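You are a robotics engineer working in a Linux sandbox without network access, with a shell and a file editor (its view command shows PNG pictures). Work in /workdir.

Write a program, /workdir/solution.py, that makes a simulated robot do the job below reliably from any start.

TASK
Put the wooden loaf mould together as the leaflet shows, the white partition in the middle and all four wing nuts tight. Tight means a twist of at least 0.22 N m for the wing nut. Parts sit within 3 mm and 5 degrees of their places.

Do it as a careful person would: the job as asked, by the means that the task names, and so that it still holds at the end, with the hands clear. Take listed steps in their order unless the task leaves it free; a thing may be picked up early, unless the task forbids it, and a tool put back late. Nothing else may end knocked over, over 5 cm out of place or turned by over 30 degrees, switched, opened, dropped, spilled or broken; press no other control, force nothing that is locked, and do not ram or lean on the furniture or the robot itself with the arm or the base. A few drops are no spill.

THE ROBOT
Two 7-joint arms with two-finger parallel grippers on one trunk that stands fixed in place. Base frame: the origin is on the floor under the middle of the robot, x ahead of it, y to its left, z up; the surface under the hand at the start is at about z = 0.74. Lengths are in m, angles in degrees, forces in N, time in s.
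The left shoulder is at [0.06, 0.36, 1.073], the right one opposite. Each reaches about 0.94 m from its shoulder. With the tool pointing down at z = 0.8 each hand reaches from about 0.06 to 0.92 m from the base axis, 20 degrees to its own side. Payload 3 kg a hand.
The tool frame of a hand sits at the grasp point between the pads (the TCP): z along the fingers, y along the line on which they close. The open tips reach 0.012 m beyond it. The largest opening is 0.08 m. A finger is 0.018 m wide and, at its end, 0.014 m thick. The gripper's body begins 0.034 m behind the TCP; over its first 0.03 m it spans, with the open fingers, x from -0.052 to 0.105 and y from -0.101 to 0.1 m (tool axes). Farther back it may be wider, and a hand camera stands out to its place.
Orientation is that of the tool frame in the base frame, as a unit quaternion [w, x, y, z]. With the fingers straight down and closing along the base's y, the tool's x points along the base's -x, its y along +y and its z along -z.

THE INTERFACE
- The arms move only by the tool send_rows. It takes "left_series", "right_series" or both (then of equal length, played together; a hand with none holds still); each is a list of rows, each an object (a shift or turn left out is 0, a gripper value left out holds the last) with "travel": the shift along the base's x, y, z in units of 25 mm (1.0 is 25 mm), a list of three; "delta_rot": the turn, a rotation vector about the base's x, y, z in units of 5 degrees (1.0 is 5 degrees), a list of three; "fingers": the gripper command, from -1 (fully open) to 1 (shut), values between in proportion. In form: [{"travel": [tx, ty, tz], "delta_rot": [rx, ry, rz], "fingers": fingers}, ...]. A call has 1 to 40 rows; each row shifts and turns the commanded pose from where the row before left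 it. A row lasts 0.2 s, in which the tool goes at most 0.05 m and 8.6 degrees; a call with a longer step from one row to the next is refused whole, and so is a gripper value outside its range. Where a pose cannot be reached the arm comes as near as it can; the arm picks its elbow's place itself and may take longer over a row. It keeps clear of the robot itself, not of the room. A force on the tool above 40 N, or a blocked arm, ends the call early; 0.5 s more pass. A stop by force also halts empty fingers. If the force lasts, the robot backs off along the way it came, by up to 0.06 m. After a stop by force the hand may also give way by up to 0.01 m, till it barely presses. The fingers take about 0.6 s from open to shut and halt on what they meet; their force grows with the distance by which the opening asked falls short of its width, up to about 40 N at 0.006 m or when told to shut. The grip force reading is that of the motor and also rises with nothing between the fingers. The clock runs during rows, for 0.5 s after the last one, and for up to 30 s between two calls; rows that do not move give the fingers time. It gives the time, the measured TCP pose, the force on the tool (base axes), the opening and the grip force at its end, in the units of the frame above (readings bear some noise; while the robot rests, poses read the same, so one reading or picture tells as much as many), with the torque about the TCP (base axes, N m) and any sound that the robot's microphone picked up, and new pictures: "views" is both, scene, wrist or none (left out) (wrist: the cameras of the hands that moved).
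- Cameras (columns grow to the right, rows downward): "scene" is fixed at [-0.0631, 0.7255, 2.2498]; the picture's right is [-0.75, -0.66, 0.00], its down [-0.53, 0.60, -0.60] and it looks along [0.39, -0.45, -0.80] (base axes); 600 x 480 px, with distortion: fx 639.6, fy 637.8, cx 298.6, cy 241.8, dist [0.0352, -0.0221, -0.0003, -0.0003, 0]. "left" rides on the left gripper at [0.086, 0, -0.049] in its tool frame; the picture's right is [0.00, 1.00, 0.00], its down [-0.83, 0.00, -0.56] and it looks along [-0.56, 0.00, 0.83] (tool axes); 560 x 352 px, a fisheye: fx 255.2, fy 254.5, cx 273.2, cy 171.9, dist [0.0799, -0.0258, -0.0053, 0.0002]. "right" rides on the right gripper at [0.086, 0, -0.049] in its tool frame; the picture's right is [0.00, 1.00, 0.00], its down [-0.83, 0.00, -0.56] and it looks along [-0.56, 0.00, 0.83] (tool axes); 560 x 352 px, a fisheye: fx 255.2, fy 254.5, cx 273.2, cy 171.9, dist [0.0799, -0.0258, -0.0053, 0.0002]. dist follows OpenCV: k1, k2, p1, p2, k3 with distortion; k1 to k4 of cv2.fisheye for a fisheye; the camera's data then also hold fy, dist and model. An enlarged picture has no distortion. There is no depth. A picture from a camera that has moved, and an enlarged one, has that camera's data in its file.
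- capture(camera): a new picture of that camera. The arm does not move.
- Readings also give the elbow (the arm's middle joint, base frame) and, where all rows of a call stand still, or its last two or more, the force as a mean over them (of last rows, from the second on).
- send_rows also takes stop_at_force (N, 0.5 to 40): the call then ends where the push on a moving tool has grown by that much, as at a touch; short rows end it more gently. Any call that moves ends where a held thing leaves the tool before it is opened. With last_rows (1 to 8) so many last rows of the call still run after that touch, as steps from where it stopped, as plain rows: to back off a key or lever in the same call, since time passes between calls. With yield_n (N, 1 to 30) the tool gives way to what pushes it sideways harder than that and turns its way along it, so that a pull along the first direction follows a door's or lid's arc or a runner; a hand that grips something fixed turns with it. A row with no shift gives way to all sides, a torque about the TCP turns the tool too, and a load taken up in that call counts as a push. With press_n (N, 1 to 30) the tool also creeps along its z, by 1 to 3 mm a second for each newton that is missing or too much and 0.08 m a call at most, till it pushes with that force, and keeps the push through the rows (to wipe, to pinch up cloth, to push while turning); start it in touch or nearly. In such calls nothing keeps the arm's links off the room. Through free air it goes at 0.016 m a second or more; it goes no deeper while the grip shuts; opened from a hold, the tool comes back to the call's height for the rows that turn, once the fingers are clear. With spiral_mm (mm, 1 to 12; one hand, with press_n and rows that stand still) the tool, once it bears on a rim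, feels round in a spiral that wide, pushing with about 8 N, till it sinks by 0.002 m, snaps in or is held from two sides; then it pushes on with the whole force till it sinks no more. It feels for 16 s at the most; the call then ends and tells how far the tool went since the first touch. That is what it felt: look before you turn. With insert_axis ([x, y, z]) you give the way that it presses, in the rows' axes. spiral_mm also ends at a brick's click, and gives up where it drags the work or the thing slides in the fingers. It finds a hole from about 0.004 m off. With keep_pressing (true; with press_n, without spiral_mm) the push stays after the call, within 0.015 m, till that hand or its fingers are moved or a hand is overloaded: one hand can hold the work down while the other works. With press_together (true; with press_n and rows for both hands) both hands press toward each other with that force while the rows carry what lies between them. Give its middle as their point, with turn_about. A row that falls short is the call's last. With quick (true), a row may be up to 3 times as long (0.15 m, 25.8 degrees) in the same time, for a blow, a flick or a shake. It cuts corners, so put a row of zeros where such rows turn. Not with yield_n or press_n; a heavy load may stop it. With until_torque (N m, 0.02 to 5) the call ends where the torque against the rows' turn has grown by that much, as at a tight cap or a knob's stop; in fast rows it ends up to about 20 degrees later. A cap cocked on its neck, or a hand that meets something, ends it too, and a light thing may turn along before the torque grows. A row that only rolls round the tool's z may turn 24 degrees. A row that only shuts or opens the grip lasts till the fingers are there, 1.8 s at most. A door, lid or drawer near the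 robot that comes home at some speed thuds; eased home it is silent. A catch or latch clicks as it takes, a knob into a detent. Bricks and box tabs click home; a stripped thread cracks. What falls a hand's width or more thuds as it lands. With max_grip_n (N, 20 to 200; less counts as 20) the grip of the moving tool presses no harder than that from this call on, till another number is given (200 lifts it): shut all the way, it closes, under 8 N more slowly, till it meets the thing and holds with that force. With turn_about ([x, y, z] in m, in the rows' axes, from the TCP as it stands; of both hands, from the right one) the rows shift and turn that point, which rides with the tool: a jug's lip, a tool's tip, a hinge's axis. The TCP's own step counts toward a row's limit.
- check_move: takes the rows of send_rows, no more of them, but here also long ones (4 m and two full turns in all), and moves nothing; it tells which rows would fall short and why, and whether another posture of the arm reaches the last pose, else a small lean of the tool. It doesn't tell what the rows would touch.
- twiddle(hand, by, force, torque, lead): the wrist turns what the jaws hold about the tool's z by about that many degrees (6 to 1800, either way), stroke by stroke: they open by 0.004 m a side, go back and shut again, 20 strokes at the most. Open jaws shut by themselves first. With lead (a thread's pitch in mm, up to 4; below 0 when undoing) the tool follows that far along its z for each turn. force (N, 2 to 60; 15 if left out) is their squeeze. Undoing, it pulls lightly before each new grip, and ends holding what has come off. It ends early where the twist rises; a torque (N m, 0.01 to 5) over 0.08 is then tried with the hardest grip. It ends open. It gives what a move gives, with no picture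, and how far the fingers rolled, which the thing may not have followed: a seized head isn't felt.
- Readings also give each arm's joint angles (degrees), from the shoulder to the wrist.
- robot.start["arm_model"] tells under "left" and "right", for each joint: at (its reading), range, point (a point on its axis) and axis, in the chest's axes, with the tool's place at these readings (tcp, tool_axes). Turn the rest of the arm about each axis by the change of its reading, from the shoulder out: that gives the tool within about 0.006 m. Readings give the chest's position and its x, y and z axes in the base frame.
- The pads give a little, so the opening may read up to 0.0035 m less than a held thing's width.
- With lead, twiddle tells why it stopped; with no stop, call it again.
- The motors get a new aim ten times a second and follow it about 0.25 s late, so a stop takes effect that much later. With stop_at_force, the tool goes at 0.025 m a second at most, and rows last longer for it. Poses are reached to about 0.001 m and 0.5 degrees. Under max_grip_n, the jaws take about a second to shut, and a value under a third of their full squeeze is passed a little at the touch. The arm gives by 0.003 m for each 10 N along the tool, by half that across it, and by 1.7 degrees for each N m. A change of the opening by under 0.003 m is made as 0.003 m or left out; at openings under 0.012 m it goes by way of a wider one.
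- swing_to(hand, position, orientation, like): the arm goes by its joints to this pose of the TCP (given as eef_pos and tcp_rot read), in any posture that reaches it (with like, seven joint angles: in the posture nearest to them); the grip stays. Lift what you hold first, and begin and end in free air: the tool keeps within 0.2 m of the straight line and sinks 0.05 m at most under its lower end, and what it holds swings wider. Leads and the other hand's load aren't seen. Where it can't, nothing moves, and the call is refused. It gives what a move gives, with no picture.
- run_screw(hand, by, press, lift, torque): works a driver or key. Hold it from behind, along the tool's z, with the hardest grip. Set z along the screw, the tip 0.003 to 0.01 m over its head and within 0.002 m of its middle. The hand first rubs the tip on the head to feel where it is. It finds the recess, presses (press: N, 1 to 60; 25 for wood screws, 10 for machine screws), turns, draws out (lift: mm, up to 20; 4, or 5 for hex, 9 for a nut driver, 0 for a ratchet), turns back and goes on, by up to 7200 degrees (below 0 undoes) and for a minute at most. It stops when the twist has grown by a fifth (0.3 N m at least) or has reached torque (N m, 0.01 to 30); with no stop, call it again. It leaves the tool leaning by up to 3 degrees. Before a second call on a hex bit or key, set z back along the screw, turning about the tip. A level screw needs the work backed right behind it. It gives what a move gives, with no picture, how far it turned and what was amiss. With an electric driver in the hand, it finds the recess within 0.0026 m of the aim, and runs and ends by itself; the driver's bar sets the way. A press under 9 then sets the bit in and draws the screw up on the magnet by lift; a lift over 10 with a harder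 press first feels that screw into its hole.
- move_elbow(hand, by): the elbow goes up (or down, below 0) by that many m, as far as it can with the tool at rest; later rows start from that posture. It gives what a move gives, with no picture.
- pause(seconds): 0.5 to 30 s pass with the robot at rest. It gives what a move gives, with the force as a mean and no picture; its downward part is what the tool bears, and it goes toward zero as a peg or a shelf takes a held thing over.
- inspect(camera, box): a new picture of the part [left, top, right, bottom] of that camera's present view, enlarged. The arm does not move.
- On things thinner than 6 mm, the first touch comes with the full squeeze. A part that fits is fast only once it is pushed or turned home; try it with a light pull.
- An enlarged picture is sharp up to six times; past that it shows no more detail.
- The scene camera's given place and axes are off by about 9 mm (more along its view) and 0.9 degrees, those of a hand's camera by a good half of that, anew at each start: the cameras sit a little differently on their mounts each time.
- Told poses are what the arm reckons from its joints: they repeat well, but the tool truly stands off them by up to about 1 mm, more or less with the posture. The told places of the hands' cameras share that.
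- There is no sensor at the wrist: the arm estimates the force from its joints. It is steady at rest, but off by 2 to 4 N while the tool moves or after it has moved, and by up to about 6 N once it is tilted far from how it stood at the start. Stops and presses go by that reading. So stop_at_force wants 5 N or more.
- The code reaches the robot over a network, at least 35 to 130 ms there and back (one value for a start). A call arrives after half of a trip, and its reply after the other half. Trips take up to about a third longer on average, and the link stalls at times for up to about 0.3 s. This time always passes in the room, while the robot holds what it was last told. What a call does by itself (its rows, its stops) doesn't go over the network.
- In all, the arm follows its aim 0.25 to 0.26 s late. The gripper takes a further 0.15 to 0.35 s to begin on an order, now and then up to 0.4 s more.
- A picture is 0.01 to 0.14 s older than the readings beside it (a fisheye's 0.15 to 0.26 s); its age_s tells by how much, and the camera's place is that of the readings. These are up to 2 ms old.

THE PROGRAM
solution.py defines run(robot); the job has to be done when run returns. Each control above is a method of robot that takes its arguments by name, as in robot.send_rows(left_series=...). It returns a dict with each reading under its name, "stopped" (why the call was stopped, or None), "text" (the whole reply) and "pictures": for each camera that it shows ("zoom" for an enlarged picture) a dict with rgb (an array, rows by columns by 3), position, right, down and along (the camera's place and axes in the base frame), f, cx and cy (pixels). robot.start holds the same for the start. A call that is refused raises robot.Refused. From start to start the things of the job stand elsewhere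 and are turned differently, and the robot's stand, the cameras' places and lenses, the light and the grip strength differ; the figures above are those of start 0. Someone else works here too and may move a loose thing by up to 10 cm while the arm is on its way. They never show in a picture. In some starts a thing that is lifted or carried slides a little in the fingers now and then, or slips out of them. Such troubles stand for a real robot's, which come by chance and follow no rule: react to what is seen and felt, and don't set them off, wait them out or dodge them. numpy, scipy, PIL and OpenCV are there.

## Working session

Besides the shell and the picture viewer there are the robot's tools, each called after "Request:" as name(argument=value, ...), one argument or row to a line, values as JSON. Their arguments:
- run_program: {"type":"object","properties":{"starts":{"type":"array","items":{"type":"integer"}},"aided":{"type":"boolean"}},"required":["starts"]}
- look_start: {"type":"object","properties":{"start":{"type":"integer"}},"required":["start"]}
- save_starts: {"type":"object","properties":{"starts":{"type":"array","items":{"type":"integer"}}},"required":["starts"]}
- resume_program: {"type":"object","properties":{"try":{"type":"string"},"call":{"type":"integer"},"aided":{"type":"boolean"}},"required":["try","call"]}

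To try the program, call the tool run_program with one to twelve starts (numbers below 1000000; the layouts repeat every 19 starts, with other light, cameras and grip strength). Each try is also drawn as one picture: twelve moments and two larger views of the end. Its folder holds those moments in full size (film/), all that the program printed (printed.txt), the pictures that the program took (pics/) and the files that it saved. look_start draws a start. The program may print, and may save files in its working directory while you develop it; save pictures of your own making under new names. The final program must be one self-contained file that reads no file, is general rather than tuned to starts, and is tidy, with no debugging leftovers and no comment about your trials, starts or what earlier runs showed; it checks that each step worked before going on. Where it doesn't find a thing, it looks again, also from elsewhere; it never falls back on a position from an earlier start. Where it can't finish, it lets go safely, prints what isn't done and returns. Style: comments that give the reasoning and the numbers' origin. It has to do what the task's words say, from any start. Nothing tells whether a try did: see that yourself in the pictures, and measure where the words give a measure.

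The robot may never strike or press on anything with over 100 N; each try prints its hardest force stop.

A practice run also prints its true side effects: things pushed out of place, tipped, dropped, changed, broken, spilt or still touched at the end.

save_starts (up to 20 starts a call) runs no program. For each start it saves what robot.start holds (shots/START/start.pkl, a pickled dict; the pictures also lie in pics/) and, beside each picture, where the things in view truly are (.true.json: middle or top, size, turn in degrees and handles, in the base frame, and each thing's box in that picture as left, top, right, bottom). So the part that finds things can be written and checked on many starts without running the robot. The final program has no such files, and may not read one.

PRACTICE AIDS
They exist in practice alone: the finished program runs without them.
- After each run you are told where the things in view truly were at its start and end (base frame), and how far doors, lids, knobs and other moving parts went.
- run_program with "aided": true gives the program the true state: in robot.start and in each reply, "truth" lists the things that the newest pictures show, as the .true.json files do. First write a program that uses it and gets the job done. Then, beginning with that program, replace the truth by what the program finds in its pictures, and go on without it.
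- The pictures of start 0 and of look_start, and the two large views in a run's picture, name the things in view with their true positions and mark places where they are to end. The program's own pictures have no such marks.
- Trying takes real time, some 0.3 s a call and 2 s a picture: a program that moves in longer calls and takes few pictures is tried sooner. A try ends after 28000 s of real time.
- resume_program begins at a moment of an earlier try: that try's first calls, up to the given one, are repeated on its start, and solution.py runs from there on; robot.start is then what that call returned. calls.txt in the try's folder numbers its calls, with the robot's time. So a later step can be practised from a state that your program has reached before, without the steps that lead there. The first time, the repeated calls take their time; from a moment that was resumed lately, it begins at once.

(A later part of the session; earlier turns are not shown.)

```bash
cd /workdir && for f in src/30*.py src/40*.py; do echo "#### $f"; cat $f; done
```

```text
#### src/30_arm.py


NEAREST, FARTHEST = 0.35, 0.785  # how far from its shoulder a hand works with ease, fingers down


class Arm:
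    """One arm with its gripper and camera."""
    def __init__(self, bench, name):
        self.bench, self.robot, self.name = bench, bench.robot, name
        start = self.robot.start
        self.chain = Chain(start['arm_model'][name], np.array(start['chest position']))
        self.sign = 1 if name == 'left' else -1
        self.fix = np.zeros(6)  # the camera mount's error
        self.load, self.hold = None, None  # what it carries, and that thing's pose in the tool frame
        self.aim, self.parked = self.pose, False

    def read(self, what):
        return np.array(self.bench.state[f'{self.name}_{what}'], float)

    @property
    def pose(self):
        w, x, y, z = self.read('tcp_rot')
        return Pose(self.read('eef_pos'), Rot.from_quat([x, y, z, w]).as_matrix())

    @property
    def q(self):
        return np.radians(self.read('joint angles'))

    @property
    def opening(self):
        return float(self.read('opening'))

    def stretch(self, point):
        """How far out from the shoulder a point lies; with the fingers straight down 0.805 m is the limit."""
        return np.linalg.norm((point - self.chain.point[0])[:2])

    def outward(self, point):
        return unit((point - self.chain.point[0]) * [1, 1, 0])

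    def call(self, control, **arguments):
        """Work a control of the robot; gives why it was cut short, or None."""
        self.bench.state = getattr(self.robot, control)(**arguments)
        stopped = self.bench.state['stopped']
        if stopped:
            self.aim = self.pose
        if self.load and (self.opening < 0.003 or 'left the tool' in (stopped or '')):
            lost, self.load = self.load, None
            raise Lost(f'the {lost.name} slipped out of the fingers')
        return stopped

    def send(self, rows, **options):
        for i in range(0, len(rows), 40):
            stopped = self.call('send_rows', **{self.name + '_series': rows[i:i + 40]}, **options)
            if stopped:
                return stopped
            for one in rows[i:i + 40]:
                self.aim = nudged(self.aim, np.r_[np.multiply(one['travel'], 0.025), np.radians(one['delta_rot']) * 5])
            # The tool lands up to 0.7 mm off the commanded pose, so a reading corrects our account only in part.
            way, swing = self.aim.gap(self.pose)
            self.aim = self.pose if way > 0.003 or swing > 1.5 else self.aim.toward(self.pose, 0.25)
        return None

    def line(self, *goals, step=0.03, spin=8.0, still=1, **options):
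        """Straight moves through these poses, at most step (m) and spin (degrees) a row."""
        rows, here = [], self.aim
        for goal in goals:
            way, swing = goal.p - here.p, rotvec(goal.R @ here.R.T)
            rolls = not way.any() and np.linalg.norm(np.cross(swing, here.R[:, 2])) < 1e-6
            n = max(np.linalg.norm(way) / step, np.linalg.norm(swing) / (23 if rolls else spin))
            n = int(max(1, np.ceil(n - 1e-6)))
            rows += [row(way / n, swing / n)] * n
            here = goal
        return self.send(rows + [row()] * still, **options)

    def shift(self, by, **options):
        return self.line(self.aim.moved(by), **options)

    def roll_rows(self, degrees, pace=23):
        """Rows that roll clockwise about the tool's own z, which may go 24 degrees a row."""
        n = int(max(1, np.ceil(abs(degrees) / pace)))
        return [row(spin=self.aim.R[:, 2] * degrees / n)] * n

    def fingers(self, opening, **options):
        return self.send([row(opening=opening)], **options)

    def swing(self, goal, q):
        x, y, z, w = Rot.from_matrix(goal.R).as_quat().tolist()
        if self.call('swing_to', hand=self.name, position=goal.p.tolist(), orientation=[w, x, y, z],
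                     like=np.degrees(q).tolist()):
            raise Trouble('the arm was stopped on its way')
        self.aim = goal

    def body(self, pose, opening=None, q=None):
        """The hand with its load at this pose, and the forearm too if the joints are given."""
        body = HAND + Boxes(*finger_corners(self.opening if opening is None else opening))
        body = (body + self.load.shape.body.at(self.hold) if self.load else body).at(pose)
        if q is not None:
            joints = self.chain.fk(q)[1]
            body = body + rod(joints[3], joints[5], 0.06) + rod(joints[5], joints[6], 0.05)
        return body

    def corners(self, end, q, room):
        """Poses above a way's end that can be reached from it in a line: (level, cost, pose, joints)."""
        need, found = min(0.018, self.body(end).gap(room) - 0.001), []
        for height in (0, 0.87, 0.92, 0.97, 1.03, 1.1):
            for out in (0, 0.05, -0.06, -0.14):
                pose = end.moved(out * self.outward(end.p) + max(height - end.p[2], 0) * Z)
                joints = self.chain.ik(q, pose)
                if joints is not None and all(self.body(end.toward(pose, t)).gap(room) >= need
                                              for t in (0.2, 0.4, 0.6, 0.8, 1)):
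                    found.append((height, pose.p[2] + abs(out), pose, joints))
        return found

    def route(self, goal, q):
        """Poses that lead to the goal clear of everything: up, across and down, as low as may be.

        Across, the tool goes as the joints would, so that none meets a stop. The last joint's share
        is rolled apart, before or after, or else the arm would spread it over its elbow.
        """
        room = self.bench.room(self)
        ups, downs = self.corners(self.aim, self.q, room), self.corners(goal, q, room)
        pairs = [(up[1] + down[1], up[2:], down[2:]) for up in ups for down in downs if up[0] == down[0]]
        for _, (a, qa), (b, qb) in sorted(pairs, key=lambda pair: pair[0]):
            roll = np.degrees(qb[6] - qa[6]) * self.chain.clockwise
            n = int(max(1, a.gap(b)[0] / 0.035, np.abs(qb - qa)[:6].max() / 0.12)) + 1
            rolls = np.linspace(0, roll, int(abs(roll) / (14 if self.load else 22)) + 2)
            needs = [min(0.018, self.body(end).gap(room) - 0.001) for end in (a, b)]
            for early in (True, False):
                joints = [np.r_[q6, (qb if early else qa)[6]] for q6 in np.linspace(qa[:6], qb[:6], n + 1)[1:-1]]
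                across = [self.chain.fk(q7)[0] for q7 in joints]
                first = [a.turned(a.R[:, 2], d) for d in rolls[1:]] if early else []
                last = [] if early else [b.turned(b.R[:, 2], d - roll) for d in rolls[:-1]]
                poses, joints = first + across + last, [None] * len(first) + joints + [None] * len(last)
                if all(self.body(pose, q=q7).gap(room) >= np.interp(t, [0, 0.2, 0.8, 1], [needs[0], 0.018, 0.018, needs[1]])
                       for pose, q7, t in zip(poses, joints, np.linspace(0, 1, len(poses) + 2)[1:])):
                    # It rests a row at each corner, which the arm would cut otherwise.
                    return [a] * (1 + (a.p != self.aim.p).any()) + poses + [b] * (1 + (b.p != goal.p).any()) + [goal]
        raise Trouble('there is no clear way for the hand')

    def travel(self, goal, q=None):
        """Go through free air to a pose well clear of things."""
        self.bench.make_way(self)
        if q is None:
            postures = self.chain.postures(goal)
            if not postures:
                raise Trouble('a pose is out of reach')
            q = min(postures, key=lambda p: self.chain.strain(p) + 0.1 * abs(p[6] - self.q[6]))
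        stopped = self.line(*self.route(goal, q), step=0.045, spin=8.5, still=2)
        sunk = self.chain.fk(q)[1][3, 2] - self.read('elbow')[2]
        log('   travel', 't', self.bench.state['t'], goal.p, 'off %.1f %.1f' % (self.pose.gap(goal)[0] * 1000, self.pose.gap(goal)[1]), 'elbow %.2f sunk %.2f q7 %.0f' % (np.linalg.norm(self.read('elbow') - self.chain.fk(q)[1][3]), sunk, np.degrees(self.q - q)[6]), stopped or '')
        if stopped:
            raise Trouble('the hand was stopped on its way')
        way, swing = self.pose.gap(goal)
        if way > 0.005 or swing > 2.5:
            self.swing(goal, q)  # the arm has picked another posture and met a stop
        elif sunk > 0.04:
            self.call('move_elbow', hand=self.name, by=float(sunk))
            log('   elbow %.2f q7 %.0f' % (np.linalg.norm(self.read('elbow') - self.chain.fk(q)[1][3]), np.degrees(self.q - q)[6]), self.bench.state['t'], self.pose.gap(goal))
            self.aim = self.pose

    def view(self, pic):
        return View(pic, self.fix, self.pose.p, self.opening)

    def rest(self):
        """Let the arm come to rest and the pictures, up to 0.26 s old, catch up with it."""
        self.call('pause', seconds=0.5)

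    def look(self):
        self.rest()
        return self.view(self.robot.capture(camera=self.name)['pictures'][self.name])

    def zoom(self, points):
        """An enlarged picture round these points; a box of 58 px is the sharp six times."""
        right, down, along = (self.pose.R @ MOUNT).T
        eye = self.view(dict(self.robot.start['pictures'][self.name], right=right, down=down, along=along))
        uv = eye.project(points)
        half = np.clip(np.ptp(uv, axis=0).max(), 58, eye.h - 2) / 2
        mid = np.clip((uv.min(0) + uv.max(0)) / 2, half, np.array([eye.w, eye.h]) - half)
        box = [int(v) for v in (*(mid - half), *(mid + half))]
        return self.view(self.robot.inspect(camera=self.name, box=box)['pictures']['zoom'])


def row(shift=(0, 0, 0), spin=(0, 0, 0), opening=None):
    """One row of send_rows from a shift (m), a turn (degrees) and an opening (m)."""
    made = {'travel': [float(v) / 0.025 for v in shift], 'delta_rot': [float(v) / 5 for v in spin]}
    if opening is not None:
        made['fingers'] = float(np.clip(1 - opening / 0.04, -1, 1))
    return made


def camera_at(place, yaw, lean):
    """The tool pose that puts the hand camera at this place."""
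    axes = hand_axes(yaw, lean)
    return Pose(np.array(place) - axes @ CAMERA, axes)


def cube(middle, half):
    return middle + half * np.array([[i, j, k] for i in (-1, 1) for j in (-1, 1) for k in (-1, 1)])
#### src/40_bench.py


# Camera place, yaw and lean for the left hand's survey; the right hand's is its mirror image. The views
# cover that half of the table from all round, with the hand above anything that stands there.
SURVEY = [((0.42, 0.36, 1.17), 0, 15), ((0.62, 0.36, 1.16), 0, 38), ((0.60, 0.47, 1.17), -75, 5),
          ((0.66, 0.25, 1.2), -165, 20), ((0.58, 0.2, 1.09), -100, 35), ((0.58, 0.08, 1.18), 70, 25),
          ((0.42, 0.06, 1.15), 0, 5)]
AREA = (0.58, 0.0), (0.33, 0.6)  # middle and half sizes of the part of the table that the hands can reach
WOOD = 'base', 'side', 'end wall', 'partition'


class Bench:
    """The two arms and what is known of the things before them."""
    def __init__(self, robot):
        self.robot, self.state = robot, robot.start
        self.arms = [Arm(self, 'left'), Arm(self, 'right')]
        self.things, self.points, self.surveys = [], np.zeros((0, 3)), 0

    def named(self, *names):
        return [thing for thing in self.things if thing.name in names]

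    def loose(self, *names):
        return [thing for thing in self.named(*names) if not thing.seat]

    def seated(self, *names):
        return [thing for thing in self.named(*names) if thing.seat]

    @property
    def base(self):
        return self.named('base')[0]

    def mould(self):
        """The wooden parts put together so far, as one shape in the base's frame."""
        shape = Shape(1)
        for part in self.seated(*WOOD):
            shape.add(part.shape, part.seat)
        return shape

    def place_mould(self, pose):
        for part in self.seated(*WOOD, 'nut'):
            part.pose = pose @ part.seat

    def room(self, arm, *but):
        """Everything that this arm's hand could meet."""
        bodies = [thing.body for thing in self.things if thing not in (arm.load, *but)]
        bodies += [other.body(other.pose) for other in self.arms if other is not arm]
        return sum(bodies, Boxes([(0.2, -1, 0.6), (1.3, 1, TABLE)]))

    def free_spots(self, arm, taker):
        """Places that both arms reach where a thing may be set down: on the boards or between them."""
        boards, room = self.named('board'), self.room(arm)
        spots = [board.pose([x, y, BOARD - TABLE]) for board in boards
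                 for x in np.linspace(-0.127, 0.127, 9) for y in np.linspace(-0.082, 0.082, 5)]
        # The table's own edges aren't looked for; what lies between the things on it is table.
        corners = [thing.pose(cube(0, np.r_[half, 0]))[:, :2] for thing, half in
                   [(self.base, BASE_HALF)] + [(board, BOARD_HALF) for board in boards]]
        table = cv2.convexHull(np.float32(np.concatenate(corners)))
        spots += [np.array([x, y, TABLE]) for x in np.arange(0.33, 0.8, 0.035) for y in np.arange(-0.4, 0.4, 0.035)
                  if cv2.pointPolygonTest(table, (x, y), True) > 0.03]
        return [spot for spot in spots if all(NEAREST < one.stretch(spot) < FARTHEST - 0.02 for one in (arm, taker))
                and Boxes([spot + [-0.02, -0.02, 0.0035], spot + [0.02, 0.02, 0.05]]).gap(room) > 0]

    def park(self, arm):
        if not arm.parked:
            arm.travel(Pose([0.33, 0.52 * arm.sign, 1.08], hand_axes(25 * arm.sign)))
            arm.parked = True

    def make_way(self, arm):
        """Only one arm is over the table at a time."""
        if arm.parked:
            for other in self.arms:
                self.park(other)
            arm.parked = False

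    def look_over(self, arm):
        """Pictures of the arm's half of the table; the first ones also calibrate its camera."""
        self.make_way(arm)
        arm.fingers(0.08)
        views, aside = [], (0, 1, -1)[self.surveys % 3]  # each survey looks from somewhat other places
        for (x, y, z), yaw, lean in SURVEY:
            pose = camera_at([x, (y + 0.025 * aside) * arm.sign, z], (yaw + 10 * aside) * arm.sign, lean)
            arm.swing(pose, arm.chain.postures(pose)[0])
            arm.rest()
            views.append(arm.look())
        if not arm.fix.any():
            pads = [arm.zoom(arm.pose(cube(np.array([0, side * 0.046, 0.001]), np.array([0.014, 0.014, 0.017]))))
                    for side in (-1, 1)]
            arm.fix, points = calibrate(views, pads)
            log('fix', arm.name, arm.fix, len(points))
            self.points = np.r_[self.points, points]
        return views

    def survey(self):
        """Look over the whole table; gives the pictures."""
        try:
            for arm in self.arms:
                self.park(arm)
            views = [view for arm in self.arms for view in self.look_over(arm)]
        finally:
            self.surveys += 1
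        dump('survey%d' % self.surveys, [(pk(v), self.arms[i // 7].fix) for i, v in enumerate(views)])
        self.find_parts(views)
        return views

    def find_parts(self, views):
        """Find the mould as far as it is built, the loose wooden parts, the boards and the leaflet."""
        tops, lows = (EdgeMap(views, height, *AREA) for height in (0.81, 0.75))
        guesses = lows.rectangles(BASE_HALF, 4, TABLE)
        if self.things:
            was = self.base.pose
            guesses = [was] + [guess for guess in both_ways(guesses) if guess.R[:, 0] @ was.R[:, 0] > 0]
        found = best_matches('base', [self.mould() if self.things else BASE], guesses, views, 1, [])
        if not found:
            raise Lost('the base was not found')
        if not self.things:
            self.things = found
            self.base.seat = Pose()
        self.place_mould(found[0].pose)
        log('mould', found[0].pose.p, found[0].support)
        boards = [board.pose for board in self.named('board')]
        things = self.things = [part for part in self.seated(*WOOD, 'nut') if self.in_place(part, views)]
        things += find_leaflet(self.points)
        sides, walls = 2 - len(self.named('side')), 3 - len(self.named('end wall', 'partition'))
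        if sides:
            things += best_matches('side', [SIDE], both_ways(tops.rectangles(SIDE_HALF, 8, 0.745)), views, sides, things)
        if walls:
            things += best_matches('end wall', [WALL], tops.rectangles(WALL_HALF, 10, 0.745), views, walls, things)
        # A board's edges are faint, so each wall, if it stands in its cleats, also tells where one might lie.
        boards += both_ways(lows.rectangles(BOARD_HALF, 5, TABLE) + [
            Pose(wall.pose([s * 0.04, s * y, 0]) * [1, 1, 0] + TABLE * Z, wall.pose.R)
            for wall in self.loose('end wall') for y in (0.03, -0.005) for s in (-1, 1)])
        things += best_matches('board', BOARDS, boards, views, 2, things)
        for board in self.named('board'):
            board.pose = flat(*board.pose.p[:2], TABLE, heading(board.pose.R[:, 0]))
        for thing in things:
            log('found', thing.name, thing.pose.p, heading(thing.pose.R[:, 0]), thing.support)
        if len(self.named(*WOOD)) < 6:
            raise Lost('not all the wooden parts were found')
        if not self.named('partition'):
            max(self.loose('end wall'), key=lambda wall: brightness(wall, views, things)).name = 'partition'

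    def in_place(self, part, views):
        """Whether the pictures show a side or wall where it was put."""
        if part.name in ('base', 'nut'):
            return True
        pose, support, _ = fit(part.shape, part.pose, views, (0.003, 0.0015), (0.003, 0.003, 0.003, 1, 1, 2),
                               screens(self.seated(*WOOD), part))
        log('   in place', part.name, (part.pose.inv() @ pose).p * 1000, support)
        return support > 0.3

    def refit(self, shape, pose, views, others=(), reaches=(0.004, 0.002, 0.001, 0.0007)):
        """The pose of a standing thing, fitted anew; None if it is not there any more."""
        new, support, count = fit(shape, pose, views, reaches, (0.005, 0.005, 0.0007, 0.1, 0.1, 2), others)
        log('   refit', (new.p - pose.p) * 1000, rotvec(new.R @ pose.R.T).round(2), support, count)
        keep('refit', views[0], shape, new)
        return new if support > 0.4 and count > 20 else None

    def refit_mould(self, views, arm):
        others = [thing for thing in self.things if thing not in self.seated(*WOOD)]
        if arm.load:
            arm.load.pose = arm.pose @ arm.hold
        pose = self.refit(self.mould(), self.base.pose, views, screens(others), (0.006, 0.003, 0.0015, 0.001))
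        if not pose:
            raise Lost('the mould has been moved')
        self.place_mould(pose)
```

```bash
cd /workdir && cat src/50_wood.py
```

```text
GRIP_DEPTH = 0.013  # the TCP below a part's top: the pads bear fully, and the camera still sees the top
SEATS = {'side': [flat(0, s * STUD_Y, BASE_TOP - TABLE, 90 + 90 * s) for s in (-1, 1)],  # the grooves face inward
         'end wall': [flat(s * GROOVE_X, 0, BASE_TOP - TABLE, 90) for s in (-1, 1)],
         'partition': [flat(0, 0, BASE_TOP - TABLE, 90)],
         'nut': [Pose([x, y, SIDE_TOP - TABLE]) for x, y, _ in STUDS]}


def half_width(part):
    return part.shape.body.half[0, 1]


class Woodwork(Bench):
    """Putting the sides and the walls in."""
    drawn = np.zeros(3)  # how far the mould has been slid

    def free_seats(self, name):
        return [seat for seat in SEATS[name] if not any(part.seat is seat for part in self.things)]

    def grips(self, arm, part):
        """Ways to take a standing part from above: (cost, the part's pose in the tool frame, opening)."""
        room, found = self.room(arm, part), []
        for along in (0, 0.02, -0.02, 0.04, -0.04) if part.shape is SIDE else (0, 0.015, -0.015):
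            for yaw in (0, 180):
                hold = Pose([along, 0, HEIGHT - GRIP_DEPTH], hand_axes(yaw)).inv()
                grip = part.pose @ hold.inv()
                for spare in (0.008, 0.005, 0.003, 0.002):
                    opening = 2 * (half_width(part) + spare)
                    if min(arm.body(grip.moved(up * Z), opening).gap(room) for up in (0, 0.02, 0.05)) > 0.002:
                        found.append((30 * abs(along) + 50 * (0.008 - spare), hold, opening))
                        break
        return found

    def best_way(self, part, place):
        """The easiest way to bring a part to a place: (cost, arm, hold, opening, place); the arm is None for none."""
        found = [(99, None, None, None, place)]
        for arm in self.arms:
            for cost, hold, opening in self.grips(arm, part):
                for end in both_ways([place]) if part.shape is WALL else [place]:
                    hands = [(pose @ hold.inv()).moved(0.1 * Z) for pose in (part.pose, end)]
                    if max(arm.stretch(hand.p) for hand in hands) < FARTHEST + 0.01:
                        strains = [min(map(arm.chain.strain, arm.chain.postures(hand)), default=10) for hand in hands]
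                        found.append((cost + sum(s * s for s in strains), arm, hold, opening, end))
        return min(found, key=lambda way: way[0])

    def put_next(self, name):
        """Pair the loose parts of a kind with the free seats, and put in the easiest of them."""
        parts, seats = self.loose(name), self.free_seats(name)
        ways = {(part, seat): self.best_way(part, self.base.pose @ seat) for part in parts for seat in seats}
        order = min(permutations(seats), key=lambda order: sum(ways[pair][0] for pair in zip(parts, order)))
        part, seat = min(zip(parts, order), key=lambda pair: ways[pair][0])
        cost, arm, hold, opening, place = ways[part, seat]
        log(name, arm and arm.name, hold and hold.p, opening, cost)
        if arm:
            self.take(arm, part, hold, opening)
            self.put_side(arm, seat) if name == 'side' else self.put_wall(arm, seat, place)
            part.seat = seat
            self.place_mould(self.base.pose)
            return
        # No arm reaches both the part and its seat, so one hands it to the other by way of the table.
        _, arm, hold, opening, _ = self.best_way(part, part.pose)
        if not arm:
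            raise Trouble(f'no hand can take the {name}')
        self.take(arm, part, hold, opening)
        self.put_aside(arm, min(self.arms, key=lambda one: one.stretch(place.p)))

    def check_hold(self, arm, view):
        """Measure how the part sits in the fingers; they leave it free only in the plane of their pads."""
        part = arm.load
        fits = []
        for slid in [0 * X] + [turn(Y, a) @ X * far for far in (0.005, 0.011) for a in range(0, 360, 60)]:
            fits.append(fit(part.shape, arm.pose @ arm.hold.moved(slid), [view], (0.004, 0.002, 0.001, 0.0005),
                            (0.003, 0.0003, 0.003, 0.4, 3, 0.4), axes=arm.pose.R))
            if fits[0][1] > 0.6:
                break
        pose, support, count = max(fits, key=lambda f: f[1])
        hold = arm.pose.inv() @ pose
        grip = arm.hold.inv().p
        log('   hold', (hold(grip) - arm.hold(grip)) * 1000, rotvec(hold.R @ arm.hold.R.T).round(2), support, count, 'op', arm.opening, len(fits))
        keep('hold', view, part.shape, pose)
        way, swing = hold.gap(arm.hold)
        if support > 0.4:
            arm.hold = hold if way > 0.002 or swing > 1.5 else arm.hold.toward(hold, 0.5)
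        part.pose = arm.pose @ arm.hold

    def grasp(self, arm, part, hold, opening):
        """Look at a standing part once more, and shut the fingers on it."""
        arm.travel((part.pose @ hold.inv()).moved(0.09 * Z))
        arm.fingers(0.08)
        pose = self.refit(part.shape, part.pose, [arm.look()], screens(self.things, part))
        if not pose:
            raise Lost(f'the {part.name} has been moved')
        part.pose = pose
        grip = pose @ hold.inv()
        arm.fingers(opening)
        arm.line(grip.moved((GRIP_DEPTH + 0.018) * Z), step=0.02, still=0)
        if arm.line(grip, step=0.005, stop_at_force=10):
            raise Lost(f'the fingers met something on the way to the {part.name}')
        arm.fingers(0, max_grip_n=200)
        st(arm, 'shut')
        if abs(arm.opening - 2 * half_width(part)) > 0.004:
            raise Lost(f'the {part.name} was missed')

    def take(self, arm, part, hold, opening):
        """Lift a standing part clear of its cleats."""
        self.grasp(arm, part, hold, opening)
        arm.load, arm.hold = part, hold
        arm.shift(0.035 * Z, step=0.01)
        self.check_hold(arm, arm.look())

    def let_go(self, arm):
        arm.load = None
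        arm.fingers(arm.opening + 0.012)
        arm.shift(0.06 * Z, step=0.015)

    def put_aside(self, arm, taker):
        """Stand the held part on a free spot."""
        part, room = arm.load, self.room(arm).widened(0.02)
        was = heading((arm.pose @ arm.hold).R[:, 0])
        for spot in sorted(self.free_spots(arm, taker), key=lambda spot: np.linalg.norm(spot - arm.pose.p)):
            for yaw in (0, 30, -30, 60, -60, 90):
                place = flat(*spot, was + yaw)
                hand = place @ arm.hold.inv()
                if arm.body(hand.moved(0.002 * Z), arm.opening + 0.012).gap(room) > 0 and arm.chain.postures(hand):
                    arm.travel(hand.moved(0.05 * Z))
                    arm.line(hand.moved(0.015 * Z), step=0.02)
                    arm.line(hand.moved(-0.005 * Z), step=0.004, stop_at_force=8)
                    part.pose = place
                    return self.let_go(arm)
        raise Trouble(f'there is no place to put the {part.name} down')

    def push_home(self, arm, goal, forces, jammed):
        """Push the held part down to the hand's goal; True once it is there. Above jammed, force is no use."""
        for force in forces:
            stopped = arm.line(goal.moved(-0.006 * Z), step=0.005, stop_at_force=force, still=0)
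            short = arm.pose.p[2] - goal.p[2]
            st(arm, 'push %.1f' % (short * 1000), stopped and stopped[:20])
            if not 0.004 < short < jammed:
                break
        return short < 0.004

    def put_side(self, arm, seat):
        """Lower the held side over its two studs."""
        above = STUD_TOP - BASE_TOP + 0.006
        outward = self.base.pose.R @ unit(seat.p * Y)
        for _ in range(3):
            # The held side hides what is under it, so the base is looked at from beside it.
            over, room = (self.base.pose @ seat @ arm.hold.inv()).moved((above + 0.015) * Z), self.room(arm)
            stands = [over.moved(out * outward + back * over.R[:, 0]) for out in (0.075, -0.15) for back in (0.05, 0)]
            arm.travel(next((pose for pose in stands if arm.stretch(pose.p) < FARTHEST and arm.chain.postures(pose)
                             and arm.body(pose).gap(room) > 0.015), over))
            view = arm.look()
            self.check_hold(arm, view)
            self.refit_mould([view], arm)
            goal = self.base.pose @ seat @ arm.hold.inv()
            arm.line(goal.moved((above + 0.01) * Z), goal.moved(above * Z))
            if self.push_home(arm, goal, (8, 18), above - 0.012):
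                # Out against its studs, the side leaves the walls the most room; the base gives a little.
                arm.shift(0.002 * outward, step=0.001)
                self.base.pose = self.base.pose.moved(0.001 * outward)
                return self.let_go(arm)
            arm.line(goal.moved((above + 0.015) * Z), step=0.01)
        raise Trouble('a side does not go onto its studs')

    def put_wall(self, arm, seat, place):
        """Slide the held wall down its grooves."""
        for _ in range(3):
            # From beside its place, the held wall leaves both grooves' mouths in view.
            aside = self.base.pose.R[:, 0] * (-0.026 if seat.p[0] > 0 else 0.026)
            arm.travel((place @ arm.hold.inv()).moved((HEIGHT + 0.024) * Z + aside))
            view = arm.look()
            self.check_hold(arm, view)
            self.refit_mould([view], arm)
            ends = []
            for side in self.named('side'):
                mouth, others = np.array([side.seat.inv()(seat.p)[0], 0.009, HEIGHT]), screens(self.things, side)
                pose = self.refit(SIDE, side.pose, [view], others) or side.pose
                close = arm.zoom(cube(pose(mouth), 0.022))
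                old = pose
                pose, support, count = fit(SIDE, pose, [close], (0.001, 0.0005, 0.0003), (0.002, 0.002, 0.0002, 0.05, 0.05, 0.3), others)
                log('   groove', (pose(mouth) - old(mouth)) * 1000, support, count)
                keep('groove', close, SIDE, pose)
                ends.append(pose(mouth))
            along = (ends[1] - ends[0]) * np.sign((ends[1] - ends[0]) @ place.R[:, 0])
            place = flat(*np.mean(ends, 0) - HEIGHT * Z, heading(along))
            if self.slot_in(arm, place):
                return self.let_go(arm)
            arm.shift((place.p[2] + HEIGHT + 0.02 - (arm.pose @ arm.hold).p[2]) * Z, step=0.01)
        raise Trouble('a wall does not go into its grooves')

    def slot_in(self, arm, place):
        """Bring a wall into its grooves; True once it is down.

        A groove is only 1 mm wider than the wall. So the wall goes in leaning, with one lower edge first,
        and that edge is pushed against the grooves' flanks: the loose mould gives way and lines up with it.
        """
        side = -np.sign(place.R[:, 1] @ arm.outward(place.p))  # it leans toward the shoulder

        def hand(out, up, lean):
            """With the lower edge so far beyond the flank and above the grooves' mouths (mm)."""
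            heel = Pose([0, side * (5.5 + out) / 1000, HEIGHT + up / 1000], turn(X, -side * lean))
            return place @ heel @ Pose([0, -side * WALL_HALF[1], 0]) @ arm.hold.inv()

        arm.line(hand(-3, 14, 15), hand(-3, 5, 15))
        for step in ((-3, -1.8, 15), (1.5, -3, 15), (2.5, -5, 7), (3, -9, 0)):
            if arm.line(hand(*step), step=0.0015, spin=2.5, still=0, stop_at_force=16):
                st(arm, 'slot %s stopped' % (step,))
                return False
        self.place_mould(self.base.pose.moved(side * 0.002 * place.R[:, 1]))
        return self.push_home(arm, hand(2, -1000 * HEIGHT, 0), (10, 20), HEIGHT)

    def best_shift(self):
        """The shift of the mould after which the hands can work best at all four studs; None if they can now."""
        mould = self.mould().body.at(self.base.pose)
        others = sum((thing.body for thing in self.things if not thing.seat), Boxes())
        leaflet = sum((thing.body for thing in self.named('leaflet')), Boxes())

        def want(shift):
            """How much reach is missing, or room for the hand, which sweeps 0.125 m round a stud."""
            return max(max(min(arm.stretch(top) for arm in self.arms) - FARTHEST + 0.012,
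                           0.14 - rod(top + 0.04 * Z, top + 0.15 * Z, 0.001).gap(leaflet, 0.14))
                       for top in self.base.pose(STUDS) + shift)

        need = min(mould.gap(others) - 0.001, 0.008)
        shifts = [far * turn(Z, a) @ X for far in (0.015, 0.03, 0.043) for a in range(0, 360, 10)]
        shifts = [shift for shift in shifts if np.linalg.norm(self.drawn + shift) < 0.044  # no thing is to go 5 cm
                  and all(mould.at(Pose(t * shift)).gap(others) > need for t in (0.5, 1))]
        best = min(shifts + [0 * X], key=lambda shift: want(shift) + 0.1 * np.linalg.norm(shift))
        log('want', want(0 * X), want(best), best)
        return best if want(0 * X) - want(best) > 0.004 else None

    def draw_near(self):
        """Slide the mould by one of its sides to where the hands can work at all four studs."""
        shift = self.best_shift()
        if shift is None:
            return
        ways = [(self.best_way(side, side.pose), side) for side in self.seated('side')]
        (_, arm, hold, opening, _), side = min(ways, key=lambda way: way[0][0])
        if arm:
            self.grasp(arm, side, hold, opening)
            start = arm.pose.p
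            arm.shift(shift, step=0.004, stop_at_force=20)
            self.drawn = self.drawn + arm.pose.p - start
            self.place_mould(self.base.pose.moved((arm.pose.p - start) * [1, 1, 0]))
            self.let_go(arm)
            self.refit_mould([arm.look()], arm)
```

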